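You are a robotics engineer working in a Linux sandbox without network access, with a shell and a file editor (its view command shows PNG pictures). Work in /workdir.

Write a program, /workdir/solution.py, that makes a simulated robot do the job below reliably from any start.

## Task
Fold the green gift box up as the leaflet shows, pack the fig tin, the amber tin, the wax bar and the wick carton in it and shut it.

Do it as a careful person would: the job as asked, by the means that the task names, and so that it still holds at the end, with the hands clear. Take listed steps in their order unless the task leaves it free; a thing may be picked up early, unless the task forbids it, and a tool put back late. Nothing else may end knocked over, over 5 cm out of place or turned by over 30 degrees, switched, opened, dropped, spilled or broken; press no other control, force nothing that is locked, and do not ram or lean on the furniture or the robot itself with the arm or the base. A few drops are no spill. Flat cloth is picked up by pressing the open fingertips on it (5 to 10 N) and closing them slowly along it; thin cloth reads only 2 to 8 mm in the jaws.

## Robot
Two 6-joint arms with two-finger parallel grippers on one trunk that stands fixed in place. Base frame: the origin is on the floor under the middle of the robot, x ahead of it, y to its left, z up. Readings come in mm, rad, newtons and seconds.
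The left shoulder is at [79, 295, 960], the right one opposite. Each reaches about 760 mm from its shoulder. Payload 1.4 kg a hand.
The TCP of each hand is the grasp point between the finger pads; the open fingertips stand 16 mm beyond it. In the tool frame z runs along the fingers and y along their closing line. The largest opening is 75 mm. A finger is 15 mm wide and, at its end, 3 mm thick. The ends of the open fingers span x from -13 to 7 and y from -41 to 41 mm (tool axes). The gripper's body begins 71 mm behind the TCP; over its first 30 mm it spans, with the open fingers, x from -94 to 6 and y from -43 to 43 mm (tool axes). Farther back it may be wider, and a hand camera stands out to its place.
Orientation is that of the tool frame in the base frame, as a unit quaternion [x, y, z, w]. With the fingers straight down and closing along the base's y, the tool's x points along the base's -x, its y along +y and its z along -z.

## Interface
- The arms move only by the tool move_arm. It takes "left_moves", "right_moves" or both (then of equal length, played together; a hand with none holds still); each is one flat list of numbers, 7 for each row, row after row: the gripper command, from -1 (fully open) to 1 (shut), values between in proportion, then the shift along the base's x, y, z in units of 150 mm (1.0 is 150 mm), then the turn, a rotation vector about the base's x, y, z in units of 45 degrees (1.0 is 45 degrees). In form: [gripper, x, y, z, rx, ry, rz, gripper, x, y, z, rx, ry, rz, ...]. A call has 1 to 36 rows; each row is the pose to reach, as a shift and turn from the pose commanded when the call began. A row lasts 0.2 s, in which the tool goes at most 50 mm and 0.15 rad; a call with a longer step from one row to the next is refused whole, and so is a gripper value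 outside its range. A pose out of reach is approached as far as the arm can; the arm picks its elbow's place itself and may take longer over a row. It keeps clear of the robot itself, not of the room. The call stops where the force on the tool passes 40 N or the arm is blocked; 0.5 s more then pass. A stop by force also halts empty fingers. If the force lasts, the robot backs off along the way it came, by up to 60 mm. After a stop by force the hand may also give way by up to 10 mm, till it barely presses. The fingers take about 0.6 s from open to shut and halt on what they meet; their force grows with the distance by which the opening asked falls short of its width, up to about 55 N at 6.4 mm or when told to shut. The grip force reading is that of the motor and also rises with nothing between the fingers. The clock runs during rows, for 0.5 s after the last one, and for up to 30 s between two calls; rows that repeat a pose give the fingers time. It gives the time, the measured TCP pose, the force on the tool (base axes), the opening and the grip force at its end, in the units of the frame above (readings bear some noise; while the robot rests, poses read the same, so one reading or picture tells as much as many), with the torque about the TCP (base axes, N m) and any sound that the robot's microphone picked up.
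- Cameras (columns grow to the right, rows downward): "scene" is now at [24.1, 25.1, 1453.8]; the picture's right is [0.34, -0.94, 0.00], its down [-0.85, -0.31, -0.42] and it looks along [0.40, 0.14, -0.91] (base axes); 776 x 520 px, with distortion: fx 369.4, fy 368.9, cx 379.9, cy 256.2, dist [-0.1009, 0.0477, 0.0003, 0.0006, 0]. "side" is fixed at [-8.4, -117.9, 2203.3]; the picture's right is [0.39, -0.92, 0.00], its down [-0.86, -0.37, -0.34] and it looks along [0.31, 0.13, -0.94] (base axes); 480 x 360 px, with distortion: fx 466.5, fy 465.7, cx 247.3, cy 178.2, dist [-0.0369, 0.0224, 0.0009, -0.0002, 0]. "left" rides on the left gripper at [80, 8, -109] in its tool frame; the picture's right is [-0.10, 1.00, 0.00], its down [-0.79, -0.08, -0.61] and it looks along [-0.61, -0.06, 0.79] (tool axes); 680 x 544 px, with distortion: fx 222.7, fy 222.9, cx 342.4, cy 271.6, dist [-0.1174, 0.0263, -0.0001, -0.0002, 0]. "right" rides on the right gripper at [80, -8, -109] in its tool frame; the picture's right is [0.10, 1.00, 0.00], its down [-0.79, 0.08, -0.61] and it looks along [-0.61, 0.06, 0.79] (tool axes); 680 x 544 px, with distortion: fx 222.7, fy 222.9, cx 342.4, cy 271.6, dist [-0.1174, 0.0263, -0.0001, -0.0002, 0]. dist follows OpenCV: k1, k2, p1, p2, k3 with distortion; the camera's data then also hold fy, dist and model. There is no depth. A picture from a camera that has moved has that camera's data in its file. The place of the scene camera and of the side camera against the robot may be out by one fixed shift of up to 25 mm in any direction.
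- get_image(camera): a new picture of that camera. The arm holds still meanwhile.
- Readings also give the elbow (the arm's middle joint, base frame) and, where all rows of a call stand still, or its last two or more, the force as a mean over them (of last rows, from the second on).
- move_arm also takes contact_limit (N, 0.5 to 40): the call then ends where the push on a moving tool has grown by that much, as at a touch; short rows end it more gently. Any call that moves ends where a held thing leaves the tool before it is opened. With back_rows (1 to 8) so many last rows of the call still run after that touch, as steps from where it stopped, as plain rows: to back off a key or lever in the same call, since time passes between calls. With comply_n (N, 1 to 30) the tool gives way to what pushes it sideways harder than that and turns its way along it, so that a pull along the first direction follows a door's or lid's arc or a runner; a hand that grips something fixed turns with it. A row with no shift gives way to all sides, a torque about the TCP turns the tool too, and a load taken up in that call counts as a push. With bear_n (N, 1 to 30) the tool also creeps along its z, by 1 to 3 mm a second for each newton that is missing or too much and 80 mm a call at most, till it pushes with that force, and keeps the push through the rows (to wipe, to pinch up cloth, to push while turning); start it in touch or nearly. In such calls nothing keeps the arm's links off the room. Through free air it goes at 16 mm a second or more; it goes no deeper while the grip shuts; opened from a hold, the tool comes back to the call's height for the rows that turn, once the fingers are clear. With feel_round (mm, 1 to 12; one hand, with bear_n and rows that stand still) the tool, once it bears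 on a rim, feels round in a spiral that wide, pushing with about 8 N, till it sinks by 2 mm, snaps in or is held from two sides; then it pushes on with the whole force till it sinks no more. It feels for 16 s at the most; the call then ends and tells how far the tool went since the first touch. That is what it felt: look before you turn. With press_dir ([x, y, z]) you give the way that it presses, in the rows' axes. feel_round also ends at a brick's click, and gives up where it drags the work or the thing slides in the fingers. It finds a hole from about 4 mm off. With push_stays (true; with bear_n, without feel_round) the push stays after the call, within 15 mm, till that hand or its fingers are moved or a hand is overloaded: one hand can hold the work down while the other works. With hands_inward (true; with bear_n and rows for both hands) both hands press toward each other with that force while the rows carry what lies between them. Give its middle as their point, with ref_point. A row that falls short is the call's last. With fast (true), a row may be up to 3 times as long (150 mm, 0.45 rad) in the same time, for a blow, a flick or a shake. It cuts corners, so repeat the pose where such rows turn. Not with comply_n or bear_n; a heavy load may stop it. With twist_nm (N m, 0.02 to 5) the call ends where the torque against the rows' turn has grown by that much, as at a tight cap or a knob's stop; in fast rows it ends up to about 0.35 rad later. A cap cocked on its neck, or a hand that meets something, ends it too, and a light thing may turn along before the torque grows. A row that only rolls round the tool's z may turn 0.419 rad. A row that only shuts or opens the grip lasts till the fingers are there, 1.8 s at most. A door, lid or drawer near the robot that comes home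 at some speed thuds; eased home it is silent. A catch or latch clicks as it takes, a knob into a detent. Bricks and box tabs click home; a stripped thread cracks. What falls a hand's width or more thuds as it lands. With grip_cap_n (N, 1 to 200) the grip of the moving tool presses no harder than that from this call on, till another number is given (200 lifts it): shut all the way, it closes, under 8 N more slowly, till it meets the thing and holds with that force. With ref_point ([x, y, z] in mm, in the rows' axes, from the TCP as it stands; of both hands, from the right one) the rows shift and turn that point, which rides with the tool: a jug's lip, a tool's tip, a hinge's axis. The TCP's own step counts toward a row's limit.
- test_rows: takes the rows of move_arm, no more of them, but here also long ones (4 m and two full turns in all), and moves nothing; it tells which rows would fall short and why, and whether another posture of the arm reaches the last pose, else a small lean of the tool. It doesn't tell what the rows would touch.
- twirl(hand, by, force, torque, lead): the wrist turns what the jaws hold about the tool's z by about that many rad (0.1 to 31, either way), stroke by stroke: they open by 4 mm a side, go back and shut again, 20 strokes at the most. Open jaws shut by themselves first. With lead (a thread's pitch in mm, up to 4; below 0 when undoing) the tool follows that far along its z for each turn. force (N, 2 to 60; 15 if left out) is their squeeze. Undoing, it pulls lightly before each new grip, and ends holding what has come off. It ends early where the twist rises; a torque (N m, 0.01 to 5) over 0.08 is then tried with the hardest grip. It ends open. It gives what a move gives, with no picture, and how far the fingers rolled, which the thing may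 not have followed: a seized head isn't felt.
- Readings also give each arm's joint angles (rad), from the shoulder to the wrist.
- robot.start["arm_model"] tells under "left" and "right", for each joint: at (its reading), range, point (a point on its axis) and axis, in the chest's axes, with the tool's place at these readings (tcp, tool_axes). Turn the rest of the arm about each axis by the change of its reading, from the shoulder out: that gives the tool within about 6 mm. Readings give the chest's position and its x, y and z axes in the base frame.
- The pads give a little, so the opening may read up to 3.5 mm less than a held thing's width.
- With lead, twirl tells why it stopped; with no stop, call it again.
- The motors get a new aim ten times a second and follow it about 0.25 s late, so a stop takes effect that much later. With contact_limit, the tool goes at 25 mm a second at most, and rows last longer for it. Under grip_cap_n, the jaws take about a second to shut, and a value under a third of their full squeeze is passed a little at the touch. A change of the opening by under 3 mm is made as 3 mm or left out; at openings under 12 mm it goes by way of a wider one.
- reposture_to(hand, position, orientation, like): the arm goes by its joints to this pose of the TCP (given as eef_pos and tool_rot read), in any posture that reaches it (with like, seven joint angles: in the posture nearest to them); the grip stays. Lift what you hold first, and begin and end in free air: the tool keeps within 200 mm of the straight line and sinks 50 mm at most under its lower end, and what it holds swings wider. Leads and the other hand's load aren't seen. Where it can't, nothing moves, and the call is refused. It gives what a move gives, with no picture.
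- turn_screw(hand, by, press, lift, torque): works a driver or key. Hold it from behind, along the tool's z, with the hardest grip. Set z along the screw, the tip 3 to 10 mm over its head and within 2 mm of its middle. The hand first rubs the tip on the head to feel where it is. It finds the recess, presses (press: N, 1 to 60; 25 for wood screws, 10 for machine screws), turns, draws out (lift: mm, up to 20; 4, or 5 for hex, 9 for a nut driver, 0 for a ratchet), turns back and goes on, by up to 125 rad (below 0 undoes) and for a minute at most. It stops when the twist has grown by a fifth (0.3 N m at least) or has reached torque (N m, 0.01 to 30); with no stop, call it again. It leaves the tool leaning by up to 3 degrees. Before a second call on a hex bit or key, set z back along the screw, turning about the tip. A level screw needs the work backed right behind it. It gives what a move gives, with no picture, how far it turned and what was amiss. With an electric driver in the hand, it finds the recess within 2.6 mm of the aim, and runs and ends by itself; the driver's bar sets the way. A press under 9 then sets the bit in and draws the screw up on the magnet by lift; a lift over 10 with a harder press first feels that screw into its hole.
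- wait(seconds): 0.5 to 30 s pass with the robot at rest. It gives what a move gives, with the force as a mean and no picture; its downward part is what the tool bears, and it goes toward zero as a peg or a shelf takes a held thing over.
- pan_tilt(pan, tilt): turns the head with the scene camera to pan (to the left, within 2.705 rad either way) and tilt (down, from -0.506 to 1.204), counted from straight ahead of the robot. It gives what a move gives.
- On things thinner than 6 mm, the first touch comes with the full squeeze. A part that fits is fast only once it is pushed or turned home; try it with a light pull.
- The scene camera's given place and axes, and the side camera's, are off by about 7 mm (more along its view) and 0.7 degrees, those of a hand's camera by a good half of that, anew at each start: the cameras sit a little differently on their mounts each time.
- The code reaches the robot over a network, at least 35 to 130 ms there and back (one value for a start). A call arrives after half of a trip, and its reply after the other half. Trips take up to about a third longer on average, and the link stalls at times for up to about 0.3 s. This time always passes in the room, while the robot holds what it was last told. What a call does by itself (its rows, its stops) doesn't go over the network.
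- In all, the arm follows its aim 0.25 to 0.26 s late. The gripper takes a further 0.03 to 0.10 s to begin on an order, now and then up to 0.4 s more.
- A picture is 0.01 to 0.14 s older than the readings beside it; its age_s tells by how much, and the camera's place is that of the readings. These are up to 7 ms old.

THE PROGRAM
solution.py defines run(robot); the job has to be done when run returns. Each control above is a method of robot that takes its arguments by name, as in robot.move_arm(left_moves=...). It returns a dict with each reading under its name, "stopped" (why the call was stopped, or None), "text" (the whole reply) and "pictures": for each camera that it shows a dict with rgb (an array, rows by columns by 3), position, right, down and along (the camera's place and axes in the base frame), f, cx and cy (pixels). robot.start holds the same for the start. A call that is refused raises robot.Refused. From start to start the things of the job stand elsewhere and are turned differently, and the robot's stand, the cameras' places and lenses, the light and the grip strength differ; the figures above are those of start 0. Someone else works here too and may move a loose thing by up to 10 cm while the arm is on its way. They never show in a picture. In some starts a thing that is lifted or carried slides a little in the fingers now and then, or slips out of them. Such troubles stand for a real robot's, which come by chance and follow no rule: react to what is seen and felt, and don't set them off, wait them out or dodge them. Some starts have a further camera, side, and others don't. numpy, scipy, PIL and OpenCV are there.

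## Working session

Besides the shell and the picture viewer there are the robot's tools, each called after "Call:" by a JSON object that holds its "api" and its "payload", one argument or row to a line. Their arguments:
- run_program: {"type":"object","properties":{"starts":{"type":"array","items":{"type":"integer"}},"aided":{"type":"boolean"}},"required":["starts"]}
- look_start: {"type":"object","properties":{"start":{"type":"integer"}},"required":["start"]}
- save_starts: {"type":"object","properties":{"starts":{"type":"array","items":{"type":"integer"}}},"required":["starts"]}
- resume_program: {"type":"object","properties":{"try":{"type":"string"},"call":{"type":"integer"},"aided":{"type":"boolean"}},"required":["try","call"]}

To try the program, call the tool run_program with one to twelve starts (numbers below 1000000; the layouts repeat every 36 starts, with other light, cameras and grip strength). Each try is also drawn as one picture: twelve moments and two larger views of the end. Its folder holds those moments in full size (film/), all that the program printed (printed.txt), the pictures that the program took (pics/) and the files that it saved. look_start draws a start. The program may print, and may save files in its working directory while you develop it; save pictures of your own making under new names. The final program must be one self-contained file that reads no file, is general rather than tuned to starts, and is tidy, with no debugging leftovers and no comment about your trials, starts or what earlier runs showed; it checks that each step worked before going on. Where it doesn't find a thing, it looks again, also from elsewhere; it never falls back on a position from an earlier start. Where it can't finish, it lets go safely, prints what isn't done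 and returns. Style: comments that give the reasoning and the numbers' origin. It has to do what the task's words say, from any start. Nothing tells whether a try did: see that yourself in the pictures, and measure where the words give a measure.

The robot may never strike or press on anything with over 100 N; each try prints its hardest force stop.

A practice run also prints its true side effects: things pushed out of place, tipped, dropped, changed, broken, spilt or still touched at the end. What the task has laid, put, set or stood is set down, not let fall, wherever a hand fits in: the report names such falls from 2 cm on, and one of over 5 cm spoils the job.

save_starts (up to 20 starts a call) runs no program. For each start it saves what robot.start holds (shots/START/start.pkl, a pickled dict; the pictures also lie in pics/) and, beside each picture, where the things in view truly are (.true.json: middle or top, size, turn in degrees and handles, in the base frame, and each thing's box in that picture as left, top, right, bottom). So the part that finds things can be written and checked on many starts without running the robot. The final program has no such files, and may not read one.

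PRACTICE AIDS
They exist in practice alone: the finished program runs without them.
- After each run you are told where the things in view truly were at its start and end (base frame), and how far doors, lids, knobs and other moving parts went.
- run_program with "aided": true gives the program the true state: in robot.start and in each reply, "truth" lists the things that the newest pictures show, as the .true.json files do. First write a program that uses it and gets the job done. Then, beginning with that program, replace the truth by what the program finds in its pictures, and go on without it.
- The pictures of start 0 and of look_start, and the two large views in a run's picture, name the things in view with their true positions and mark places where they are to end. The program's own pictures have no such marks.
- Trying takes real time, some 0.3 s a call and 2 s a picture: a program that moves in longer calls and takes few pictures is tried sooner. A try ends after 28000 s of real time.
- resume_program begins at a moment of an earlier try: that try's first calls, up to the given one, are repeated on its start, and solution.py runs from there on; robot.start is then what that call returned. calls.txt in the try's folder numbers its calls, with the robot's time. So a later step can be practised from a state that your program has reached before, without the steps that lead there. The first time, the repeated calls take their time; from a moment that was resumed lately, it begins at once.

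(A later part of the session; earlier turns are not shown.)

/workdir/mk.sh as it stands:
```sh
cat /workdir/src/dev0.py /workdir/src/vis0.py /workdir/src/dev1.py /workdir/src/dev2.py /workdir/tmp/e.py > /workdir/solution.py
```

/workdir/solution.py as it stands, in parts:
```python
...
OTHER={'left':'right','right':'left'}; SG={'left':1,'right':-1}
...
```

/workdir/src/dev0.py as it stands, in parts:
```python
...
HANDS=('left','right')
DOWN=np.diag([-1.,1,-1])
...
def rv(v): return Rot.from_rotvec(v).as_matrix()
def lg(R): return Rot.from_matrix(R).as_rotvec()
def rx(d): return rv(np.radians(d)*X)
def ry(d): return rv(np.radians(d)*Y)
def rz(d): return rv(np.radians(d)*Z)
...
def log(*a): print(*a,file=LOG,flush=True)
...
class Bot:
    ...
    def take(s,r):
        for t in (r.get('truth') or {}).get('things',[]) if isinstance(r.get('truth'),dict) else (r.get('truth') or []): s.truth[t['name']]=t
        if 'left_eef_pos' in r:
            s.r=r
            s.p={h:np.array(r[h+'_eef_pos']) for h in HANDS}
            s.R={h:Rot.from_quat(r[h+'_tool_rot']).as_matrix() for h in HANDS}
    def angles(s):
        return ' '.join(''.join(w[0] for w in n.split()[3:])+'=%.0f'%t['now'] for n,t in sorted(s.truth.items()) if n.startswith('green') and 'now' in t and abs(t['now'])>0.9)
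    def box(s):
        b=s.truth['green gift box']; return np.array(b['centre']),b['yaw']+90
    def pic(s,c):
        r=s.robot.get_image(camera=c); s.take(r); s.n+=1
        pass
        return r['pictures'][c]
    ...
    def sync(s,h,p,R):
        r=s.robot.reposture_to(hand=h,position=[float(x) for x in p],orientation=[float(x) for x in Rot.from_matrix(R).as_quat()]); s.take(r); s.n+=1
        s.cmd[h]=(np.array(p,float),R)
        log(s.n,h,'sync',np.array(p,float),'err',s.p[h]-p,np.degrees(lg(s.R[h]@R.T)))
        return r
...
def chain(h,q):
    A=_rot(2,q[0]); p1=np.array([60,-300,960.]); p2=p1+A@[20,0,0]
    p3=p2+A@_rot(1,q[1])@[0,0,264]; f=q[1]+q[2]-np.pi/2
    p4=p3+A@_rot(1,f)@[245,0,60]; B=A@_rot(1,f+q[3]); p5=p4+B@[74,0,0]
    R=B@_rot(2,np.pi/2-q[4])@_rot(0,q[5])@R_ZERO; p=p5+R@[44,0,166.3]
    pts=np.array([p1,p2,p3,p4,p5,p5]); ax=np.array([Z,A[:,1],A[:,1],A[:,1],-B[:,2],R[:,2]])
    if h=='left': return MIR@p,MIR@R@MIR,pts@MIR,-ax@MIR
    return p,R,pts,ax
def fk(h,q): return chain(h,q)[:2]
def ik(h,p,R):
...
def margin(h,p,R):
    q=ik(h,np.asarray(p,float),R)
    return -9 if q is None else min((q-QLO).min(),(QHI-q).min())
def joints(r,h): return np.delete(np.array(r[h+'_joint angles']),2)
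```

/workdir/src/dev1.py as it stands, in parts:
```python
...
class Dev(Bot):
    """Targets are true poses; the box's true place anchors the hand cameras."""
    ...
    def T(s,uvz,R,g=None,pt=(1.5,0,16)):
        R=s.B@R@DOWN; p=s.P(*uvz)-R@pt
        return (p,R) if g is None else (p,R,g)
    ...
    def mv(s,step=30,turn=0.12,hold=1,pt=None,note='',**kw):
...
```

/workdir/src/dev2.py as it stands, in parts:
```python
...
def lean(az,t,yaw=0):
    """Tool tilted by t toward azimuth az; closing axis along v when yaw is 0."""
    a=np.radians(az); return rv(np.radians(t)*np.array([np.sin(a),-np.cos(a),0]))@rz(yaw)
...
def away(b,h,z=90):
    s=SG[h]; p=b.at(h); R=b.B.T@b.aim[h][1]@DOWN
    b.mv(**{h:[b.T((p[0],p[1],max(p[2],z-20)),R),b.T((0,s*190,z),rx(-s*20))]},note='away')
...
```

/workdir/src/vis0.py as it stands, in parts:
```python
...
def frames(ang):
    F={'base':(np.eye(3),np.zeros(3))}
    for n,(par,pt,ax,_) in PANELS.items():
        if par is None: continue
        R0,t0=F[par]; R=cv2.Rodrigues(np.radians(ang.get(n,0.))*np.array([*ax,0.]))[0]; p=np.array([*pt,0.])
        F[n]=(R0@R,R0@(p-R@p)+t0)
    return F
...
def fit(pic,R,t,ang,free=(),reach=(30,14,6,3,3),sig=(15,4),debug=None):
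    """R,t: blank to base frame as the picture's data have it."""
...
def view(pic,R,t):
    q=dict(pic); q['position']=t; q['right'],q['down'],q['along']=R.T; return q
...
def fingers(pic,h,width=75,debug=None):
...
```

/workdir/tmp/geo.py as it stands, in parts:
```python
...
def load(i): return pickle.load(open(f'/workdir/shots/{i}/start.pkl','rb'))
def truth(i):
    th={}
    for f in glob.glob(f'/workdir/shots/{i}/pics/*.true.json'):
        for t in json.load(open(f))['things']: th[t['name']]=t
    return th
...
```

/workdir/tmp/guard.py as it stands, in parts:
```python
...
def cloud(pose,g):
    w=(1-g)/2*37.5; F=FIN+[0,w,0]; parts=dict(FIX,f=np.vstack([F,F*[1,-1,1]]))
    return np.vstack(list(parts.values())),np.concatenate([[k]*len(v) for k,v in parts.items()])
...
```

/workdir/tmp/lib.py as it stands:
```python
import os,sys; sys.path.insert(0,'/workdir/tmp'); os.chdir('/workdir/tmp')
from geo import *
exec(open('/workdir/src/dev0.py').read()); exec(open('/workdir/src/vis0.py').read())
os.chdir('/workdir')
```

```bash
cd /workdir && ./L | cut -c1-230 | grep -v "look"
```

```text
22  l aim [0 5 15] is [-0 4 16] F [1 0 3] w 0.0   ls=11 rs=12
24 hold l aim [0 5 -20] is [-2 4 1] F [0 2 11] w 0.0   ls=11 rs=12
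25  r aim [-0 -146 7] is [1 -146 7] F [-0 -1 1] w 0.0   ls=11 rs=12
27  r aim [-0 -116 0] is [-2 -129 -2] F [3 -6 4] w 0.0   ls=11 rs=11
28  r aim [0 -101 22] is [-1 -122 15] F [3 -9 0] w 0.0   ls=11 rs=32
29  r aim [0 -55 22] is [0 -65 21] F [-3 -4 2] w 0.0   ls=11 rs=129
30   free r aim [0 -105 34] is [-0 -107 35] F [1 0 1] w 0.0   ls=11 rs=73
31 away r aim [-0 -190 90] is [-4 -190 91] F [0 0 -2] w 0.0   ls=11 rs=73
32 away l aim [0 190 90] is [-1 192 90] F [1 -0 0] w 0.0   ls=11 rs=73
33  r aim [-0 -5 15] is [-2 -3 19] F [-0 0 2] w 0.0   ls=11 rs=73
35 hold r aim [-0 -5 -20] is [-1 -6 0] F [-4 -5 11] w 0.0   ls=11 rs=73
36  l aim [0 146 7] is [-2 147 7] F [0 1 1] w 0.0   ls=11 rs=73
38  l aim [0 116 0] is [-2 131 -0] F [-4 9 7] w 0.0   ls=11 rs=73
39  l aim [-0 101 22] is [-2 129 9] F [-1 8 -1] w 0.0   ls=19 rs=73
40   free l aim [-0 150 30] is [-0 152 27] F [3 -0 -2] w 0.0   ls=14 rs=73
41  l aim [0 146 7] is [-1 149 7] F [-0 0 1] w 0.0   ls=14 rs=73
43  l aim [0 116 0] is [-1 130 1] F [-3 9 8] w 0.0   ls=13 rs=73
44  l aim [-0 101 22] is [-1 129 9] F [-1 11 0] w 0.0   ls=21 rs=73
45   free l aim [-0 150 30] is [-0 151 30] F [3 -1 -1] w 0.0   ls=14 rs=73
46  l aim [0 146 7] is [-3 148 6] F [-1 1 2] w 0.0   ls=14 rs=73
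48  l aim [0 116 0] is [-0 131 2] F [-3 9 6] w 0.0   ls=13 rs=73
49  l aim [-0 101 22] is [0 129 10] F [1 9 -1] w 0.0   ls=20 rs=73
50   free l aim [-0 150 30] is [-3 151 27] F [2 -1 -2] w 0.0   ls=14 rs=73
51  l aim [-0 55 22] is [-2 54 21] F [-3 2 2] w 0.0   ls=14 rs=73
52   free l aim [-0 105 34] is [-3 105 31] F [3 -1 -2] w 0.0   ls=14 rs=73
SAVED sides at call 52
53  l aim [0 130 70] is [1 131 70] F [0 0 -1] w 0.0   ls=14 rs=73
53  r aim [-0 -30 15] is [-2 -30 12] F [-2 -2 -0] w 0.0   ls=14 rs=73
54  r aim [-0 -30 -20] is [1 -28 1] F [-2 -3 11] w 0.0   ls=14 rs=73
55  l aim [-106 111 49] is [-106 111 49] F [-0 0 3] w 0.0  ["left hand out of reach, approached as far as the arm can: row 8 (row 8: the arm would meet the robot's body; short by 11.0 mm and 0.0 rad)"
57  l aim [-107 93 25] is [-107 93 25] F [-2 3 1] w 0.0  ["left hand out of reach, approached as far as the arm can: row 4 (row 4: the arm would meet the robot's body; short by 4.0 mm and 0.0 rad)"] l
58  l aim [-107 93 25] is [-107 93 25] F [-1 2 1] w 0.0  ["left hand out of reach, approached as far as the arm can: row 1 (row 1: the arm would meet the robot's body; short by 11.0 mm and 0.07 rad)"]
59  l aim [-36 57 22] is [-32 56 21] F [-2 3 0] w 0.0   ls=14 rs=73
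60  l aim [-29 58 21] is [-29 58 21] F [-2 4 -0] w 0.0  ['left hand out of reach, approached as far as the arm can: row 1 (row 1: the arm would meet the other arm; short by 4.0 mm and 0.017 rad)'] ls=
62   free l aim [-29 58 21] is [-29 58 21] F [-3 2 1] w 0.0  ['left hand out of reach, approached as far as the arm can: row 1 (row 1: the arm would meet the other arm; short by 11.0 mm and 0.087 rad)
63   up l aim [-92 59 80] is [-90 64 77] F [2 -3 -0] w 0.0   ls=14 rs=73
64  l aim [0 130 80] is [1 135 78] F [-5 1 -0] w 0.0   ls=14 rs=73
65  l aim [105 111 22] is [108 117 22] F [-0 0 3] w 0.0   ls=14 rs=73
67  l aim [84 53 22] is [86 55 19] F [-4 1 1] w 0.0   ls=14 rs=73
68  l aim [55 48 22] is [56 51 16] F [5 -3 -1] w 0.0   ls=14 rs=73
69  l aim [36 57 22] is [37 60 18] F [5 -3 -1] w 0.0   ls=14 rs=73
70  l aim [26 68 22] is [24 71 16] F [4 -2 -1] w 0.0   ls=14 rs=73
72   free l aim [90 57 22] is [91 61 21] F [-5 2 1] w 0.0   ls=14 rs=73
73   up l aim [92 59 80] is [95 63 74] F [2 -1 -2] w 0.0   ls=14 rs=73
74 away l aim [0 190 90] is [3 193 87] F [5 -1 1] w 0.0   ls=14 rs=73
SAVED lears at call 74
```

```bash
cd /workdir && cat > tmp/e.py <<'EOF'
def run(robot):
    import re
    b=Dev(robot,('020','lears')); T=b.T; rng=np.random.default_rng(1); out=[]; c0,B0=b.c,b.B
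    b.mv(right=T((0,-30,20),rx(8))); away(b,'right')
    K=[]
    for h in HANDS:
        s=SG[h]
        for R,uv in ((rx(-s*20),(0,0)),(ry(-25),(-20,s*20))):
            b.mv(**{h:[T((*uv,90),R,1),T((*uv,10),R,1)]})
            for d in ((0,0,-20),(15,0,-30),(-15,0,-30),(0,15,-35),(0,-15,-35),(0,0,-10),(0,0,30)):
                b.mv(**{h:T(np.r_[uv,0]+d,R,1)},hold=2); r=b.r
                K.append((h,ik(h,*b.cmd[h]),joints(r,h),np.array(r[h+'_mean force']),np.array(r[h+'_wrist_torque']),b.p[h],b.R[h]))
        away(b,h)
    pickle.dump(K,open('stiff.pkl','wb'))
    b.c=np.array([0.,0,740]); b.B=np.eye(3); h='left'; b.mv(right=T((350,-400,150),rx(0)))
    for k in range(120):
        R=lean(rng.uniform(-100,60),rng.uniform(0,50),rng.uniform(-130,60))
        st=np.array([420,rng.uniform(-100,250),rng.uniform(0,150)])
        p0,R0=b.cmd[h]; ps=[T(st-[8*i,0,0],R) for i in range(36)]
        if margin(h,*ps[0])<0.02: continue
        r=robot.test_rows(left_moves=[float(x) for p,Rr in ps for x in (1,*((p-p0)/150),*(lg(Rr@R0.T)/(np.pi/4)))])
        m=re.search(r'\(row (\d+): ([^;]*); short by ([\d.]+)',r['text'])
        out.append(dict(ps=ps,text=r['text'],row=int(m[1]) if m else None,why=m[2] if m else None,short=float(m[3]) if m else None))
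    pickle.dump(out,open('probe.pkl','wb'))
EOF
sh mk.sh
```

```text
(no output)
```

Call:
{"api": "resume_program", "payload": {
  "try": "020_start13",
  "call": 74,
  "aided": true
}}

```text
start 13: the program crashed; ended at 165 s after 29 calls; force stops 1, the hardest at 40 N; side effects: none; picture: runs/021_start13/film.png
truly, at the start (base frame, mm): green gift box middle [398.0, -27.0, 741.0], turned -88.0 degrees; fig tin middle [269.0, -210.0, 749.0], turned -6.0 degrees; green gift box inside top [400.0, -27.0, 742.0], turned -88.0 degrees; amber tin middle [400.0, -235.0, 749.0], turned 120.0 degrees; wax bar middle [327.0, 194.0, 749.0], turned -88.0 degrees; wick carton middle [246.0, 240.0, 749.0], turned -96.0 degrees; green gift box right side middle [403.0, -138.0, 741.0], turned to -0.0 degrees (shut 90.0, open 0.0); green gift box right front ear middle [311.0, -141.0, 741.0], turned to -0.0 degrees (shut 90.0, open 0.0); green gift box left side middle [394.0, 83.0, 741.0], turned to -0.0 degrees (shut 90.0, open 0.0); green gift box left front ear middle [302.0, 80.0, 741.0], turned to -0.0 degrees (shut 90.0, open 0.0); green gift box right back ear middle [492.0, -134.0, 741.0], turned to 0.0 degrees (shut 90.0, open 0.0); green gift box front wall middle [308.0, -31.0, 741.0], turned to -0.0 degrees (shut 90.0, open 0.0); green gift box left back ear middle [483.0, 87.0, 741.0], turned to 0.0 degrees (shut 90.0, open 0.0); green gift box wall top middle [281.0, -32.0, 741.0], turned to -0.0 degrees (shut 90.0, open 0.0); green gift box inner wall middle [254.0, -33.0, 741.0], turned to -0.0 degrees (shut 90.0, open 0.0); green gift box back wall middle [488.0, -24.0, 741.0], turned to -0.0 degrees (shut 90.0, open 0.0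)
truly, at the end (base frame, mm): green gift box middle [403.0, -29.0, 741.0], turned -88.0 degrees; fig tin middle [269.0, -210.0, 749.0], turned -6.0 degrees; green gift box inside top [405.0, -29.0, 743.0], turned -88.0 degrees; amber tin middle [400.0, -235.0, 749.0], turned 120.0 degrees; wax bar middle [327.0, 194.0, 749.0], turned -88.0 degrees; wick carton middle [246.0, 240.0, 749.0], turned -96.0 degrees; green gift box front wall middle [313.0, -33.0, 741.0], turned to 0.0 degrees (shut 90.0, open 0.0); green gift box right side middle [407.0, -122.0, 765.0], turned to 72.9 degrees (shut 90.0, open 0.0); green gift box wall top middle [286.0, -34.0, 741.0], turned to -0.0 degrees (shut 90.0, open 0.0); green gift box right front ear middle [315.0, -126.0, 764.0], turned to -0.0 degrees (shut 90.0, open 0.0); green gift box inner wall middle [260.0, -35.0, 741.0], turned to -0.0 degrees (shut 90.0, open 0.0); green gift box back wall middle [493.0, -26.0, 741.0], turned to 0.0 degrees (shut 90.0, open 0.0); green gift box left side middle [399.0, 81.0, 747.0], turned to 13.7 degrees (shut 90.0, open 0.0); green gift box right back ear middle [496.0, -119.0, 764.0], turned to 0.0 degrees (shut 90.0, open 0.0); green gift box left front ear middle [307.0, 77.0, 747.0], turned to 0.0 degrees (shut 90.0, open 0.0); green gift box left back ear middle [488.0, 84.0, 747.0], turned to 0.0 degrees (shut 90.0, open 0.0)
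truly, parts that move: green gift box right side turns from 90 (shut) to 0 (open) degrees: -0 at the start, -0 to 128.9 on the way, 72.9 at the end; green gift box right front ear turns from 90 (shut) to 0 (open) degrees: -0 at the start, -0 to -0 on the way, -0 at the end; green gift box left side turns from 90 (shut) to 0 (open) degrees: -0 at the start, -0 to 21 on the way, 13.7 at the end; green gift box left front ear turns from 90 (shut) to 0 (open) degrees: -0 at the start, -0 to -0 on the way, 0 at the end; green gift box right back ear turns from 90 (shut) to 0 (open) degrees: 0 at the start, 0 to 0 on the way, 0 at the end; green gift box front wall turns from 90 (shut) to 0 (open) degrees: -0 at the start, -0 to -0 on the way, 0 at the end; green gift box left back ear turns from 90 (shut) to 0 (open) degrees: 0 at the start, 0 to 0 on the way, 0 at the end; green gift box wall top turns from 90 (shut) to 0 (open) degrees: -0 at the start, -0 to -0 on the way, -0 at the end
Traceback (most recent call last):
  File "solution.py", line 389, in run
    K.append((h,ik(h,*b.cmd[h]),joints(r,h),np.array(r[h+'_mean force']),np.array(r[h+'_wrist_torque']),b.p[h],b.R[h]))
                                                     ~^^^^^^^^^^^^^^^^^
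KeyError: 'right_mean force'
```

```bash
cd /workdir && cat > tmp/an.py <<'EOF'
exec(open('/workdir/tmp/guard.py').read().split("if __name__")[0])
import collections
np.set_printoptions(formatter=None,precision=2,suppress=True)
K=pickle.load(open('/workdir/runs/021_start13/stiff.pkl','rb'))
E=[];TT=[]
for h,qc,q,F,M,p,R in K:
    _,_,pts,ax=chain(h,q); tau=np.array([a@(np.cross((p-o)/1000,F)+M) for o,a in zip(pts,ax)])
    E.append(q-qc);TT.append(tau)
E=np.array(E);TT=np.array(TT)
for j in range(6):
    A=np.c_[E[:,j],np.ones(len(E))]; x=np.linalg.lstsq(A,TT[:,j],rcond=None)[0]; print('joint',j+1,'k,off',x,'res',(A@x-TT[:,j]).std().round(3),'range',np.ptp(TT[:,j]).round(2))
o=pickle.load(open('/workdir/runs/021_start13/probe.pkl','rb'))
print(collections.Counter(x['why'] for x in o))
A,na=cloud(None,1); rows=[]
for x in o:
    if x['why'] and 'body' in x['why'] and x['row']>1:
        p,R=x['ps'][x['row']-1]; p=p+[x['short'],0,0]; W=A@R.T+p
        r=[]
        for z0,z1 in ((700,800),(800,860),(860,900),(900,940),(940,1100)):
            k=(W[:,2]>z0)&(W[:,2]<z1); r.append('%4.0f%s'%(W[k,0].min(),na[k][W[k,0].argmin()][0]) if k.any() else '   - ')
        rows.append(' '.join(r)+'  p5 '+str(chain('left',ik('left',p,R))[2][4].round())+' tcp '+str(p.round()))
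print(len(rows)); print('\n'.join(rows[:22]))
EOF
python3 tmp/an.py
```

```text
Traceback (most recent call last):
  File "/workdir/tmp/an.py", line 4, in <module>
    K=pickle.load(open('/workdir/runs/021_start13/stiff.pkl','rb'))
                  ~~~~^^^^^^^^^^^^^^^^^^^^^^^^^^^^^^^^^^^^^^^^^^^^
FileNotFoundError: [Errno 2] No such file or directory: '/workdir/runs/021_start13/stiff.pkl'
```

```bash
cd /workdir && ./L | tail -4 | cut -c1-200; sed -i "s/((0,0,-20),(15,0,-30),(-15,0,-30),(0,15,-35),(0,-15,-35),(0,0,-10),(0,0,30))/((0,0,-15),(10,0,-18),(-10,0,-18),(0,12,-18),(0,-12,-18),(0,0,-10),(0,0,30))/; s/np.array(r\[h+'_mean force'\])/np.array(r.get(h+'_mean force',r[h+'_ft_force']))/" tmp/e.py; sh mk.sh; sed -i 's/021_start/022_start/' tmp/an.py
```

```text
100  r aim [0 0 -10] is [3 6 2] F [-2 -2 2] w 0.0   ls=14 rs=73
101  r aim [0 0 30] is [-3 -1 30] F [-0 -0 -3] w 0.0   ls=14 rs=73
102  r aim [-20 -20 10] is [-21 -21 12] F [-1 -0 1] w 0.0   ls=14 rs=73
103  r aim [-20 -20 7] is [-20 -20 7] F [1 -1 -0] w 0.0 stopped in row 2 (right hand): the force on the tool passed its limit at 40 N (the readings are from after the stop); the commanded pose is now 
```

Call:
{"api": "resume_program", "payload": {
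  "try": "020_start13",
  "call": 74,
  "aided": true
}}

```text
start 13: the program ran to its end; ended at 181 s after 149 calls; force stops 0; side effects: none; picture: runs/022_start13/film.png
truly, at the start (base frame, mm): green gift box middle [398.0, -27.0, 741.0], turned -88.0 degrees; fig tin middle [269.0, -210.0, 749.0], turned -6.0 degrees; green gift box inside top [400.0, -27.0, 742.0], turned -88.0 degrees; amber tin middle [400.0, -235.0, 749.0], turned 120.0 degrees; wax bar middle [327.0, 194.0, 749.0], turned -88.0 degrees; wick carton middle [246.0, 240.0, 749.0], turned -96.0 degrees; green gift box right side middle [403.0, -138.0, 741.0], turned to -0.0 degrees (shut 90.0, open 0.0); green gift box right front ear middle [311.0, -141.0, 741.0], turned to -0.0 degrees (shut 90.0, open 0.0); green gift box left side middle [394.0, 83.0, 741.0], turned to -0.0 degrees (shut 90.0, open 0.0); green gift box left front ear middle [302.0, 80.0, 741.0], turned to -0.0 degrees (shut 90.0, open 0.0); green gift box right back ear middle [492.0, -134.0, 741.0], turned to 0.0 degrees (shut 90.0, open 0.0); green gift box front wall middle [308.0, -31.0, 741.0], turned to -0.0 degrees (shut 90.0, open 0.0); green gift box left back ear middle [483.0, 87.0, 741.0], turned to 0.0 degrees (shut 90.0, open 0.0); green gift box wall top middle [281.0, -32.0, 741.0], turned to -0.0 degrees (shut 90.0, open 0.0); green gift box inner wall middle [254.0, -33.0, 741.0], turned to -0.0 degrees (shut 90.0, open 0.0); green gift box back wall middle [488.0, -24.0, 741.0], turned to -0.0 degrees (shut 90.0, open 0.0)
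truly, at the end (base frame, mm): green gift box middle [403.0, -30.0, 741.0], turned -88.0 degrees; fig tin middle [269.0, -210.0, 749.0], turned -6.0 degrees; green gift box inside top [404.0, -30.0, 743.0], turned -88.0 degrees; amber tin middle [400.0, -235.0, 749.0], turned 120.0 degrees; wax bar middle [327.0, 194.0, 749.0], turned -88.0 degrees; wick carton middle [246.0, 240.0, 749.0], turned -96.0 degrees; green gift box left side middle [398.0, 80.0, 747.0], turned to 13.7 degrees (shut 90.0, open 0.0); green gift box left front ear middle [306.0, 76.0, 747.0], turned to 0.0 degrees (shut 90.0, open 0.0); green gift box left back ear middle [487.0, 84.0, 747.0], turned to 0.0 degrees (shut 90.0, open 0.0); green gift box left lid wing middle [577.0, 79.0, 741.0], turned to 0.0 degrees (shut 90.0, open 0.0); green gift box front wall middle [313.0, -33.0, 741.0], turned to 0.0 degrees (shut 90.0, open 0.0); green gift box back wall middle [493.0, -26.0, 741.0], turned to -0.0 degrees (shut 90.0, open 0.0); green gift box wall top middle [286.0, -35.0, 741.0], turned to -0.0 degrees (shut 90.0, open 0.0); green gift box inner wall middle [259.0, -36.0, 741.0], turned to -0.0 degrees (shut 90.0, open 0.0); green gift box lid middle [578.0, -22.0, 741.0], turned to -0.0 degrees (shut 90.0, open 0.0); green gift box right front ear middle [315.0, -127.0, 764.0], turned to -0.0 degrees (shut 90.0, open 0.0)
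truly, parts that move: green gift box right side turns from 90 (shut) to 0 (open) degrees: -0 at the start, -0 to 73 on the way, 73 at the end; green gift box right front ear turns from 90 (shut) to 0 (open) degrees: -0 at the start, -0 to -0 on the way, -0 at the end; green gift box left side turns from 90 (shut) to 0 (open) degrees: -0 at the start, -0 to 13.7 on the way, 13.7 at the end; green gift box left front ear turns from 90 (shut) to 0 (open) degrees: -0 at the start, -0 to -0 on the way, 0 at the end; green gift box right back ear turns from 90 (shut) to 0 (open) degrees: 0 at the start, 0 to 0 on the way, 0 at the end; green gift box front wall turns from 90 (shut) to 0 (open) degrees: -0 at the start, -0 to -0 on the way, 0 at the end; green gift box left back ear turns from 90 (shut) to 0 (open) degrees: 0 at the start, 0 to 0 on the way, 0 at the end; green gift box wall top turns from 90 (shut) to 0 (open) degrees: -0 at the start, -0 to -0 on the way, -0 at the end
```

```bash
cd /workdir && python3 tmp/an.py
```

```text
joint 1 k,off [65.02  0.29] res 0.412 range 3.39
joint 2 k,off [55.53 -1.13] res 1.214 range 6.7
joint 3 k,off [40.24  0.1 ] res 1.277 range 4.35
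joint 4 k,off [14.56 -0.28] res 0.836 range 3.15
joint 5 k,off [ 9.65 -0.03] res 0.254 range 1.22
joint 6 k,off [9.87 0.06] res 0.114 range 0.76
Counter({"the arm would meet the robot's body": 95, None: 11, 'joint 3 at its end (1 is at the shoulder)': 3, 'joint 6 at its end (1 is at the shoulder)': 3})
95
 158c  166c  174m  159m  175m  p5 [203. 126. 909.] tcp [278.  97. 757.]
 216f  153b  129c  126c  133m  p5 [174. 105. 949.] tcp [228. 172. 800.]
 190f  159r  121c  120c  177m  p5 [210. -55. 965.] tcp [201. -29. 795.]
   -     -   209f  191f  109c  p5 [ 216.  200. 1067.] tcp [220. 241. 900.]
   -   162f  155f   66c   63c  p5 [ 198.  168. 1018.] tcp [171. 172. 848.]
 171f  158b   94c  192m  191m  p5 [221.  34. 932.] tcp [187.  60. 765.]
   -     -   -13c  -21c    8m  p5 [  53.  -29. 1029.] tcp [134. -10. 879.]
   -     -   140f   29c   22c  p5 [ 132.  -12. 1044.] tcp [161. -46. 878.]
 188r  165m  133m  123m  156m  p5 [167. 117. 903.] tcp [272. 178. 781.]
   -   175b  175b  114c  118c  p5 [238. 349. 929.] tcp [207. 218. 822.]
   -   158f  135b   99c   79c  p5 [192. 148. 987.] tcp [175.  55. 843.]
 194f  149r  141r  141r  166m  p5 [196. 118. 954.] tcp [203.  41. 801.]
   -   163f  157f  150b   64c  p5 [ 200.   35. 1034.] tcp [169.  34. 865.]
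   -   162f  137f   44c   36c  p5 [ 135.  142. 1046.] tcp [162. 122. 877.]
 210f  151r  145b  143m  131m  p5 [170. 265. 953.] tcp [228. 252. 791.]
   -   159f  143f  117r  121b  p5 [ 169.  132. 1029.] tcp [168. 166. 861.]
   -   160f  103c  102c  168m  p5 [199. 158. 994.] tcp [181. 137. 824.]
   -   166c  175c  232m  198m  p5 [243.  48. 972.] tcp [320.  29. 820.]
 186f  138r  137r  141b  149m  p5 [181. -35. 971.] tcp [194.  -1. 803.]
   -   163f  114r   98b   57c  p5 [ 139.  274. 1013.] tcp [164. 178. 873.]
   -   159f   72c   84c  104m  p5 [146. 138. 994.] tcp [196. 139. 830.]
   -   159f  129r  129r  135b  p5 [ 177.  -20. 1001.] tcp [180. -48. 831.]
```

```bash
cd /workdir && cat > tmp/an.py <<'EOF'
exec(open('/workdir/tmp/lib.py').read())
np.set_printoptions(formatter=None,precision=2,suppress=True)
K=pickle.load(open('/workdir/runs/022_start13/stiff.pkl','rb'))
for hh in HANDS:
  A=[];y=[]
  for h,qc,q,F,M,p,R in K:
    if h!=hh: continue
    _,_,pts,ax=chain(h,q); JT=np.array([np.r_[np.cross(a,(p-o)/1000),a] for o,a in zip(pts,ax)])
    A.append(np.linalg.inv(JT)*(q-qc)); y.append(np.r_[F,M])
  A=np.array(A); y=np.array(y); W=np.array([1,1,1,10,10,10.])
  x=np.linalg.lstsq((A*W[:,None]).reshape(-1,6),(y*W).ravel(),rcond=None)[0]; print(hh,x,(A@x-y).std(0),(A@x-y).mean(0))
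  x=np.linalg.lstsq(A[:,:3].reshape(-1,6),y[:,:3].ravel(),rcond=None)[0]; print(hh,x,(A@x-y).std(0))
for h,qc,q,F,M,p,R in K[:7]+K[14:21]: print(((q-qc)*1000).round(),F,M)
EOF
python3 tmp/an.py
```

```text
left [ 21.68  36.31 -10.     9.42   6.19   5.21] [3.64 3.06 2.98 0.33 0.34 0.17] [ 0.89 -0.09 -5.06  0.07  0.1  -0.01]
left [ 64.45  65.86  -7.27  19.27 -29.29 -16.56] [3.7  3.4  1.23 0.73 0.73 0.47]
right [24.69 49.44  6.27 15.4   7.18  9.67] [2.64 1.8  2.02 0.27 0.34 0.14] [-0.02 -0.07 -1.97  0.08  0.01  0.01]
right [ 67.18  59.5   37.86  20.79 -23.89  -6.85] [1.93 1.36 1.28 0.91 0.71 0.36]
[ -5. -30. -56.  93.  -1. -19.] [-0.75  2.3   8.8 ] [0.19 0.04 0.01]
[ -0. -31. -39. 112. -26.  -7.] [-7.05  5.3   9.8 ] [ 0.03 -0.05  0.06]
[-25.  -9. -54.  65. -26. -22.] [4.67 1.05 6.92] [ 0.07  0.16 -0.07]
[  5. -22. -34.  41. -27.  -1.] [-5.58  2.36  5.73] [-0.01 -0.04  0.02]
[-22. -38. -31.  90. -13. -20.] [-5.17  7.03  8.67] [ 0.03  0.05 -0.03]
[ -2.   5. -50.  38. -11.  -6.] [ 4.61 -2.85  2.7 ] [0.09 0.09 0.04]
[ -1.  38. -19.  28.   4.  -6.] [-0.62  0.2  -2.14] [-0.02  0.07  0.01]
[ -5. -45. -10.  39. -21.  -5.] [-2.02 -2.9   9.18] [-0.13  0.08  0.  ]
[  0. -43.  -3.  73. -41.   8.] [-5.36 -3.55  9.58] [-0.06  0.01  0.01]
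[-20. -25. -16.  16. -37.  -4.] [ 5.08 -1.23  6.35] [-0.02  0.14  0.03]
[-23. -52.   5.  49. -21. -11.] [-4.74 -7.24 10.51] [-0.04 -0.06  0.05]
[  9. -12. -28.  24. -51.  23.] [2.56 2.72 4.56] [-0.08  0.09 -0.07]
[ -8.  -9.   6.   2. -38.  -6.] [-0.76 -1.64  2.06] [ 0.07 -0.03  0.04]
[ -8.  11.  10.  -0. -14.  -8.] [-1.58 -1.   -2.14] [ 0.05  0.01 -0.01]
```

```bash
cd /workdir && grep -h "commanded pose" runs/021*/log.txt | cut -c60-700; cat > tmp/an.py <<'EOF'
exec(open('/workdir/tmp/lib.py').read())
np.set_printoptions(formatter=None,precision=2,suppress=True)
K=pickle.load(open('/workdir/runs/022_start13/stiff.pkl','rb'))
A=[];y=[]
for h,qc,q,F,M,p,R in K:
    _,_,pts,ax=chain(h,q); JT=np.array([np.r_[np.cross(a,(p-o)/1000),a] for o,a in zip(pts,ax)])
    A.append(np.linalg.inv(JT)*(q-qc)); y.append(np.r_[F,M])
A=np.array(A).reshape(4,7,6,6); y=np.array(y).reshape(4,7,6); A-=A.mean(1,keepdims=True); y-=y.mean(1,keepdims=True)
A=A.reshape(-1,6,6); y=y.reshape(-1,6); W=np.array([1,1,1,10,10,10.])
x=np.linalg.lstsq((A*W[:,None]).reshape(-1,6),(y*W).ravel(),rcond=None)[0]; print(x,(A@x-y).std(0))
EOF
python3 tmp/an.py
```

```text
pped in row 2 (right hand): the force on the tool passed its limit at 40 N (the readings are from after the stop); the commanded pose is now the measured one ['stops so far: 1, the hardest at 40 N', 'stopped in row 2 (right hand): the force on the tool passed its limit at 40 N (the readings are from after the stop); the commanded pose is now the measured one'] ls=14 rs=73
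[23.61 32.55  9.63  9.53  5.22  7.99] [2.68 2.18 3.01 0.21 0.23 0.11]
```

```bash
cd /workdir && cat > tmp/an.py <<'EOF'
exec(open('/workdir/tmp/lib.py').read())
np.set_printoptions(formatter=None,precision=2,suppress=True)
K=pickle.load(open('/workdir/runs/022_start13/stiff.pkl','rb'))
E=[];TT=[]
for h,qc,q,F,M,p,R in K:
    _,_,pts,ax=chain(h,q); TT.append([a@(np.cross((p+16*R[:,2]-o)/1000,F)) for o,a in zip(pts,ax)]); E.append(q-qc)
E=np.array(E).reshape(4,7,6);TT=np.array(TT).reshape(4,7,6); print((E.mean(1)*1000).round(),TT.mean(1))
E-=E.mean(1,keepdims=True); TT-=TT.mean(1,keepdims=True)
for j in range(6):
    e=E[...,j].ravel(); t=TT[...,j].ravel(); print(j+1,'k',round(t@t/(t@e),1),round(t@e/(e@e),1),'res mrad',round(1000*(e-t*(t@e)/(t@t)).std(),1))
EOF
python3 tmp/an.py
```

```text
[[ -7. -12. -40.  67. -14. -12.]
 [ -2. -31. -26.  73.  16. -20.]
 [ -8. -25.  -5.  29. -32.  -0.]
 [ -1. -49.   1.  47.   3. -13.]] [[-0.28 -2.06 -0.48  0.42 -0.31  0.01]
 [ 0.54 -3.99 -1.27  0.32  0.1  -0.07]
 [-0.43 -1.96 -0.5   0.39 -0.28  0.02]
 [ 0.18 -3.38 -0.56  0.53  0.13 -0.1 ]]
1 k 84.2 64.1 res mrad 4.9
2 k 88.0 59.9 res mrad 15.5
3 k 156.6 120.1 res mrad 5.6
4 k 67.6 19.5 res mrad 24.7
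5 k 63.6 13.2 res mrad 10.5
6 k 20.3 7.5 res mrad 8.1
```

```bash
cd /workdir && cat > tmp/an.py <<'EOF'
exec(open('/workdir/tmp/lib.py').read())
from scipy.optimize import least_squares
np.set_printoptions(formatter=None,precision=2,suppress=True)
K=pickle.load(open('/workdir/runs/022_start13/stiff.pkl','rb'))
SD=np.array([.005,.012,.008,.007,.006,.007])*.7
def res(x,show=False):
    kp=np.r_[80,80,80,x[:3]]; out=[]
    for h,qc,q,F,M,p,R in K:
        _,_,pts,ax=chain(h,q); J=np.cross(ax,(p+16*R[:,2]-pts)/1000)/kp[:,None]; e=q-qc-(x[3:9] if h=='left' else 0)
        f=np.linalg.lstsq(J/SD[:,None],e/SD,rcond=None)[0]; out+=[*((e-J@f)/SD),*((f-F)/3)]
        if show and h=='right': print(f,F,((e-J@f)*1000).round())
    return np.array(out)
f=least_squares(res,np.r_[20,15,10,np.zeros(6)],x_scale=np.r_[5,5,5,np.full(6,.01)]); print(f.x,f.fun.std()); res(f.x,True)
EOF
python3 tmp/an.py
```

```text
[17.77 19.12 11.27 -0.01  0.01 -0.03  0.04  0.01 -0.01] 1.3536329195705694
[-1.83 -3.55  9.1 ] [-2.02 -2.9   9.18] [ 3. -8. -2.  0.  1. -6.]
[-4.19 -3.68 10.97] [-5.36 -3.55  9.58] [ 1. -2. -1.  1.  2.  3.]
[-0.76 -3.54 10.91] [ 5.08 -1.23  6.35] [ -8.  25.   2.  -3. -10. -10.]
[-1.7  -6.05 11.62] [-4.74 -7.24 10.51] [-4. -4. 15. -5. -5. -8.]
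[-2.49  0.41  7.89] [2.56 2.72 4.56] [ -2.  23. -17.   4.   0.   8.]
[-0.94 -0.32  5.27] [-0.76 -1.64  2.06] [-10.  15.  16.  -7. -13. -13.]
[-0.31 -0.08  0.71] [-1.58 -1.   -2.14] [ -9.  14.  10.  -4. -10.  -8.]
[-7.52 -4.84 18.03] [-4.37 -3.48 17.  ] [-6. -6.  1.  1. -3.  8.]
[-9.96 -5.56 20.76] [-10.26  -5.24  19.66] [  2. -10.  12.  -2.   3.   7.]
[-4.59 -4.7  13.86] [-0.78 -0.76 13.38] [ -2.   0.  -1.  -1.  -4. -11.]
[-8.2  -7.51 20.5 ] [-7.45 -7.35 17.56] [-5. -6.  3. -1. -5. -5.]
[-8.17 -3.78 17.12] [-3.1   1.89 13.01] [  3.  13. -15.   5.   4.   7.]
[-1.65 -1.02  3.7 ] [-3.6  -4.39  2.99] [-13. -23.  20.  -6. -12.  -9.]
[ 0.69  0.5  -3.32] [-0.36 -1.15 -2.38] [ -7.  -3.   0.  -1.  -7. -10.]
```

```bash
cd /workdir && cat > src/dev1.py <<'EOF'
FRIC=np.array([.005,.012,.008,.007,.006,.007]); KP=np.array([80,80,80,20,20,10.])
TIP=(1.5,0,16); OTHER={'left':'right','right':'left'}; SG={'left':1,'right':-1}
def lean(az,t,yaw=0):
    """Tool tilted by t toward azimuth az; closing axis along v when yaw is 0."""
    a=np.radians(az); return rv(np.radians(t)*np.array([np.sin(a),-np.cos(a),0]))@rz(yaw)
def give(h,q,W):
    p,R,pts,ax=chain(h,q); return (np.cross(ax,(p-pts)/1000)@W[:3]+ax@W[3:])/KP
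class Dev(Bot):
    """Targets are true poses; the box's true place anchors the hand cameras."""
    def __init__(s,robot,state=None):
        Bot.__init__(s,robot)
        s.dq={h:np.zeros(6) for h in HANDS}; s.fc={h:np.zeros(6) for h in HANDS}; s.aim={h:(*s.cmd[h],75,np.zeros(6)) for h in HANDS}; s.mnt={}; s.ang={}
        if state:
            f=sorted(glob.glob(f'/workdir/runs/{state[0]}*/state_{state[1]}.pkl'))[0]
            tr=s.truth; s.__dict__.update(pickle.load(open(f,'rb'))); s.truth.update(tr)
            for h in HANDS:
                if len(s.aim[h])==2: s.aim[h]=(*s.aim[h],(1-s.g[h])*37.5,np.zeros(6))
        else:
            for h in HANDS: s.mnt[h]=fingers(robot.start['pictures'][h],h)[:2]
        s.rebox()
    def save(s,name):
        pickle.dump({k:v for k,v in s.__dict__.items() if k not in ('robot','r')},open(f'state_{name}.pkl','wb')); log('SAVED',name,'at call',s.n)
    def rebox(s):
        c,yaw=s.box(); s.B=rz(yaw); s.c=np.array([c[0],c[1],740.])
    def P(s,u,v,z): return s.c+s.B@[u,v,z]
    def true(s,h): return fk(h,joints(s.r,h)+s.dq[h])
    def at(s,h,pt=TIP):
        p,R=s.true(h); return (p+R@pt-s.c)@s.B
    def T(s,uvz,R,w=None,pt=TIP,F=(0,0,0)):
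        R=s.B@R@DOWN; F=s.B@F
        return s.P(*uvz)-R@pt,R,w,np.r_[F,np.cross(R@pt,F)/1000]
    def tang(s):
        return {''.join(w[0] for w in n.split()[3:]):t['now'] for n,t in s.truth.items() if n.startswith('green') and 'now' in t}
    def wait(s,t):
        s.take(s.robot.wait(seconds=t)); s.n+=1; log('   waited',s.angles())
    def look(s,h,pt=TIP):
        p=s.pic(h); s.rebox(); t0=s.c+[0,0,.75]; Rm,tm=s.mnt[h]; pt0,Rt0=s.true(h)
        v=view(p,Rt0@Rm,pt0+Rt0@tm); o=fit(v,s.B,t0,s.tang())
        if o is None or o[3]<60: log('   look failed'); return
        R,t=o[:2]; dR=s.B@R.T; s.dq[h]=ik(h,dR@(pt0-t)+t0,dR@Rt0)-joints(s.r,h)
        log('   look',h,o[3],'moved',(s.true(h)[0]-pt0)@s.B,'box',s.c[:2],s.box()[1])
    def mv(s,step=30,turn=0.11,hold=1,pt=TIP,note='',**kw):
        ways={h:kw.pop(h) for h in HANDS if h in kw}
        ways={h:(w if isinstance(w,list) else [w]) for h,w in ways.items()}
        seq={h:[] for h in ways}; cur={h:s.aim[h] for h in ways}
        for k in range(max(len(w) for w in ways.values())):
            n=1; seg={}
            for h,w in ways.items():
                a=cur[h]; t=w[min(k,len(w)-1)]; t=cur[h]=(*t[:2],a[2] if t[2] is None else t[2],t[3]); seg[h]=a,t,lg(t[1]@a[1].T)
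                n=max(n,np.linalg.norm(t[0]-a[0])/step,np.linalg.norm(seg[h][2])/turn+np.linalg.norm(t[3][:3]-a[3][:3])/8)
            n=int(np.ceil(n-1e-6))
            for h,(a,t,r) in seg.items():
                seq[h]+=[(a[0]+(t[0]-a[0])*f,rv(r*f)@a[1],a[2]+(t[2]-a[2])*f,a[3]+(t[3]-a[3])*f) for f in np.arange(1,n+1)/n]
        rows={}
        for h in seq:
            q0=ik(h,*s.aim[h][:2]); q0=q0+give(h,q0,s.aim[h][3]); rows[h]=[]; worst=9
            for p,R,w,W in seq[h]+seq[h][-1:]*hold:
                q=ik(h,p,R); worst=min(worst,margin(h,p,R)); q=q+give(h,q,W)
                s.fc[h]=np.clip(s.fc[h]+3*(q-q0),-FRIC,FRIC); q0=q
                rows[h].append((*fk(h,q-s.dq[h]+s.fc[h]),1-w/37.5))
            if worst<0.03: log('LIMIT',h,worst)
            s.aim[h]=seq[h][-1]
        for a in range(0,len(rows[h]),36):
            args={}
            for h in rows:
                p0,R0=s.cmd[h]; args[h+'_moves']=[float(x) for p,R,g in rows[h][a:a+36] for x in (np.clip(g,-1,1),*((p-p0)/150),*(lg(R@R0.T)/(np.pi/4)))]
            r=s.robot.move_arm(**args,**kw); s.take(r); s.n+=1
            extra=[l[:170].replace('hand out of reach, approached as far as the arm can','SHORT') for l in r['text'].split('\n') if l.split(':')[0] not in r or not l.startswith(('t:','left_','right_','chest','head','left joints','right joints'))]
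            for h in rows:
                s.cmd[h]=rows[h][a:a+36][-1][:2]
                if r['stopped'] or h+' hand out of reach' in r['text']: s.cmd[h]=(s.p[h].copy(),s.R[h].copy()); s.aim[h]=(*s.true(h),s.aim[h][2],np.zeros(6)); s.fc[h]*=0
            if r['stopped']: break
        for h in rows:
            p,R=seq[h][-1][:2]
            log(s.n,note,h[0],(p+R@pt-s.c)@s.B,'is',s.at(h,pt),'F',np.array(r.get(h+'_mean force',r[h+'_ft_force']))@s.B,'w%.1f g%.0f'%(r[h+'_grip_width'],r[h+'_grip_force']),extra or '',s.angles())
        if any('SHORT' in e for e in extra) or r['stopped']: s.pic('scene'); raise SystemExit
        return r
    def begin(s,left,right):
        for h,t in (('left',left),('right',right)): s.sync(h,*t[:2]); s.aim[h]=(*t[:2],75,np.zeros(6))
EOF
cat > src/dev2.py <<'EOF'
def on(panel,pt,off=0,**ang):
    R,t=frames(ang)[panel]; return R@[pt[0],pt[1],-off]+t+[0,0,.75]
def cur(b,h): return b.B.T@b.aim[h][1]@DOWN
def up(b,h,z=70,**k):
    p=b.at(h); b.mv(**{h:[b.T(p,cur(b,h)),b.T((p[0],p[1],max(p[2],z)),cur(b,h))]},**k)
def away(b,h,z=90):
    s=SG[h]; p=b.at(h); R=cur(b,h)
    b.mv(**{h:[b.T(p,R),b.T((p[0],p[1],max(p[2],z-20)),R),b.T((0,s*190,z),rx(-s*20))]},note='away')
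def hold(b,h,uv=(0,0),R=None,N=14):
    s=SG[h]; R=rx(-s*20) if R is None else R
    b.mv(**{h:[b.T((*uv,75),R,0),b.T((*uv,15),R,0)]}); b.look(h)
    b.mv(**{h:[b.T((*uv,0),R),b.T((*uv,0),R,F=(0,0,-N))]},step=8,note='hold')
def pry(b,h,N=24,cap=12,up=26,bias=2):
    s=SG[h]; T=b.T; mv=lambda w,**k: b.mv(**{h:w},**k)
    O=lambda w:(1.5,s*w/2,16); I=lambda w:(1.5,-s*w/2,16); R=rx(-s*bias)
    mv([T((0,s*141,40),R,75,O(75)),T((0,s*141,10),R,75,O(75))],step=15,pt=O(75)); b.look(h)
    c=s*(139-37.5-1); F=lambda n:(0,0,-n)
    mv([T((0,s*(139-37.5),0),R,75),T((0,s*(139-37.5),0),R,75,F=F(7)),T((0,c,0),R,70,F=F(7)),T((0,c,0),R,65,F=F(7)),T((0,c,0),R,65,F=F(7)),T((0,c,0),R,65,F=F(N))],step=8,pt=O(65),note='press',hold=0)
    v=c-s*65/2; b.aim[h]=(*b.aim[h][:2],0,b.aim[h][3])
    mv([T((0,v,0),rx(s*a),0,I(63),F(N)) for a in (3,up)],pt=O(60),note='rotate',hold=3,grip_cap_n=cap)
    b.aim[h]=(*b.aim[h][:2],75,b.aim[h][3])
    mv([T((0,v,0),rx(s*up),75,I(63)),T((0,v,50),rx(s*10),75,I(63))],note='free',grip_cap_n=200)
def side(b,h,tilt=38):
    s=SG[h]; T=b.T; n=h[0]+'s'
    mv=lambda w,**k: b.mv(**{h:w},**k)
    R=rx(-s*tilt); C=(1.5,-s*4.5,6)
    def arc(a,r,pt,N,P=0):
        a=np.radians(a); d=np.array([0,s*np.cos(a),np.sin(a)]); nn=np.array([0,-s*np.sin(a),np.cos(a)])
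        return T((0,s*86.2,0)+r*d,R,0,pt,N*nn-P*d)
    for k in range(3):
        mv([T((0,s*150,25),R,0),T((0,s*146,7),R,0)],step=15); b.look(h)
        a0=b.tang()[n]; e=49*np.sin(np.radians(a0))
        mv([T((0,s*142,1),R,0),T((0,s*(133-e*.5),1),R,0),T((0,s*(133-e*.5),1),R,0,F=(0,-s*3,0))],step=5)
        mv([arc(x,49,C,4,2.5) for x in range(int(a0)+3,56,8)],step=8)
        if b.tang()[n]>35: break
        mv([T((0,s*150,30),R,0)],note='  free')
    mv([arc(x,38,(1.5,-s*3,16),4) for x in (65,75,90,105,120,134)],step=10,hold=20)
    mv([arc(x,38,TIP,0) for x in range(125,44,-20)],step=15,note='  free')
def ear(b,h,e,peak=150,z=22,r=42):
    s=SG[h]; T=b.T; n=h[0]+('f' if e<0 else 'b')+'e'
    mv=lambda w,**k: b.mv(**{h:w},**k)
    def at(a,off=4,N=0):
        R=lean(-s*70,np.interp(a,(0,90,150),(25,15,5)),-s*120) if e<0 else lean(-s*90,np.interp(a,(0,90,150),(25,15,0)),0)
        a=np.radians(a); nn=np.array([e*np.sin(a),s*np.cos(a),0])
        return np.array([e*(62.7+r*np.cos(a)),s*(89-r*np.sin(a)),z])+off*nn,R,-N*nn
    def A(*a): p,R,F=at(*a); return T(p,R,0,F=F)
    p,R,_=at(0,24); mv([T((*p[:2],80),R,0),T(p,R,0)],step=20); b.look(h)
    for a0,a1 in ((0,60),(60,100),(100,130),(130,peak)):
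        mv([A(a,4,1.5) for a in range(a0+10,a1+1,10)],step=10)
    b.pic(h)
    mv([A(a,8) for a in range(peak,49,-20)],step=15,note='  free')
    up(b,h,80)
EOF
cat > tmp/e.py <<'EOF'
def run(robot):
    b=Dev(robot,('016','begin')); T=b.T
    pry(b,'right'); away(b,'right'); pry(b,'left'); b.save('pried')
    hold(b,'left',(0,5)); side(b,'right'); away(b,'right'); away(b,'left')
    hold(b,'right',(0,-5)); side(b,'left'); b.save('sides')
    away(b,'left'); up(b,'right'); hold(b,'right',(45,-35),rx(12))
    ear(b,'left',-1); b.save('ear'); away(b,'left'); up(b,'right'); hold(b,'right',(-20,-40),rx(12)); ear(b,'left',1); away(b,'left'); b.save('lears')
    b.pic('scene')
EOF
sh mk.sh
```

```text
(no output)
```

Call:
{"api": "resume_program", "payload": {
  "try": "016_start13",
  "call": 4,
  "aided": true
}}

```text
start 13: the program ran to its end; ended at 114 s after 61 calls; force stops 0; side effects: gift is still touched; picture: runs/023_start13/film.png
truly, at the start (base frame, mm): green gift box middle [398.0, -27.0, 741.0], turned -88.0 degrees; fig tin middle [269.0, -210.0, 749.0], turned -6.0 degrees; green gift box inside top [400.0, -27.0, 742.0], turned -88.0 degrees; amber tin middle [400.0, -235.0, 749.0], turned 120.0 degrees; wax bar middle [327.0, 194.0, 749.0], turned -88.0 degrees; wick carton middle [246.0, 240.0, 749.0], turned -96.0 degrees; green gift box right side middle [403.0, -138.0, 741.0], turned to -0.0 degrees (shut 90.0, open 0.0); green gift box right front ear middle [311.0, -141.0, 741.0], turned to -0.0 degrees (shut 90.0, open 0.0); green gift box left side middle [394.0, 83.0, 741.0], turned to -0.0 degrees (shut 90.0, open 0.0); green gift box left front ear middle [302.0, 80.0, 741.0], turned to -0.0 degrees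 (shut 90.0, open 0.0); green gift box right back ear middle [492.0, -134.0, 741.0], turned to 0.0 degrees (shut 90.0, open 0.0); green gift box front wall middle [308.0, -31.0, 741.0], turned to -0.0 degrees (shut 90.0, open 0.0); green gift box left back ear middle [483.0, 87.0, 741.0], turned to 0.0 degrees (shut 90.0, open 0.0); green gift box wall top middle [281.0, -32.0, 741.0], turned to -0.0 degrees (shut 90.0, open 0.0); green gift box inner wall middle [254.0, -33.0, 741.0], turned to -0.0 degrees (shut 90.0, open 0.0); green gift box back wall middle [488.0, -24.0, 741.0], turned to -0.0 degrees (shut 90.0, open 0.0)
truly, at the end (base frame, mm): green gift box middle [398.0, -26.0, 741.0], turned -88.0 degrees; fig tin middle [269.0, -210.0, 749.0], turned -6.0 degrees; green gift box inside top [399.0, -26.0, 742.0], turned -88.0 degrees; amber tin middle [400.0, -235.0, 749.0], turned 120.0 degrees; wax bar middle [327.0, 194.0, 749.0], turned -88.0 degrees; wick carton middle [246.0, 240.0, 749.0], turned -96.0 degrees; green gift box right side middle [401.0, -119.0, 765.0], turned to 73.3 degrees (shut 90.0, open 0.0); green gift box right front ear middle [309.0, -122.0, 764.0], turned to 0.0 degrees (shut 90.0, open 0.0); green gift box front wall middle [308.0, -29.0, 741.0], turned to 0.1 degrees (shut 90.0, open 0.0); green gift box wall top middle [280.0, -30.0, 741.0], turned to -0.0 degrees (shut 90.0, open 0.0); green gift box left side middle [394.0, 73.0, 762.0], turned to 60.2 degrees (shut 90.0, open 0.0); green gift box right back ear middle [491.0, -115.0, 764.0], turned to 0.0 degrees (shut 90.0, open 0.0); green gift box inner wall middle [254.0, -31.0, 741.0], turned to -0.0 degrees (shut 90.0, open 0.0); green gift box back wall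 middle [487.0, -22.0, 741.0], turned to 0.0 degrees (shut 90.0, open 0.0); green gift box left front ear middle [323.0, 46.0, 776.0], turned to 71.7 degrees (shut 90.0, open 0.0); green gift box left back ear middle [483.0, 77.0, 762.0], turned to -1.4 degrees (shut 90.0, open 0.0)
truly, parts that move: green gift box right side turns from 90 (shut) to 0 (open) degrees: -0 at the start, -0 to 129.3 on the way, 73.3 at the end; green gift box right front ear turns from 90 (shut) to 0 (open) degrees: -0 at the start, -0 to -0 on the way, 0 at the end; green gift box left side turns from 90 (shut) to 0 (open) degrees: -0 at the start, -0 to 133.3 on the way, 60.2 at the end; green gift box left front ear turns from 90 (shut) to 0 (open) degrees: -0 at the start, -0 to 140.2 on the way, 71.7 at the end; green gift box right back ear turns from 90 (shut) to 0 (open) degrees: 0 at the start, 0 to 0 on the way, 0 at the end; green gift box front wall turns from 90 (shut) to 0 (open) degrees: -0 at the start, -0 to 0.2 on the way, 0.1 at the end; green gift box left back ear turns from 90 (shut) to 0 (open) degrees: 0 at the start, -3.1 to 0.1 on the way, -1.4 at the end; green gift box wall top turns from 90 (shut) to 0 (open) degrees: -0 at the start, -0 to -0 on the way, -0 at the end
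```

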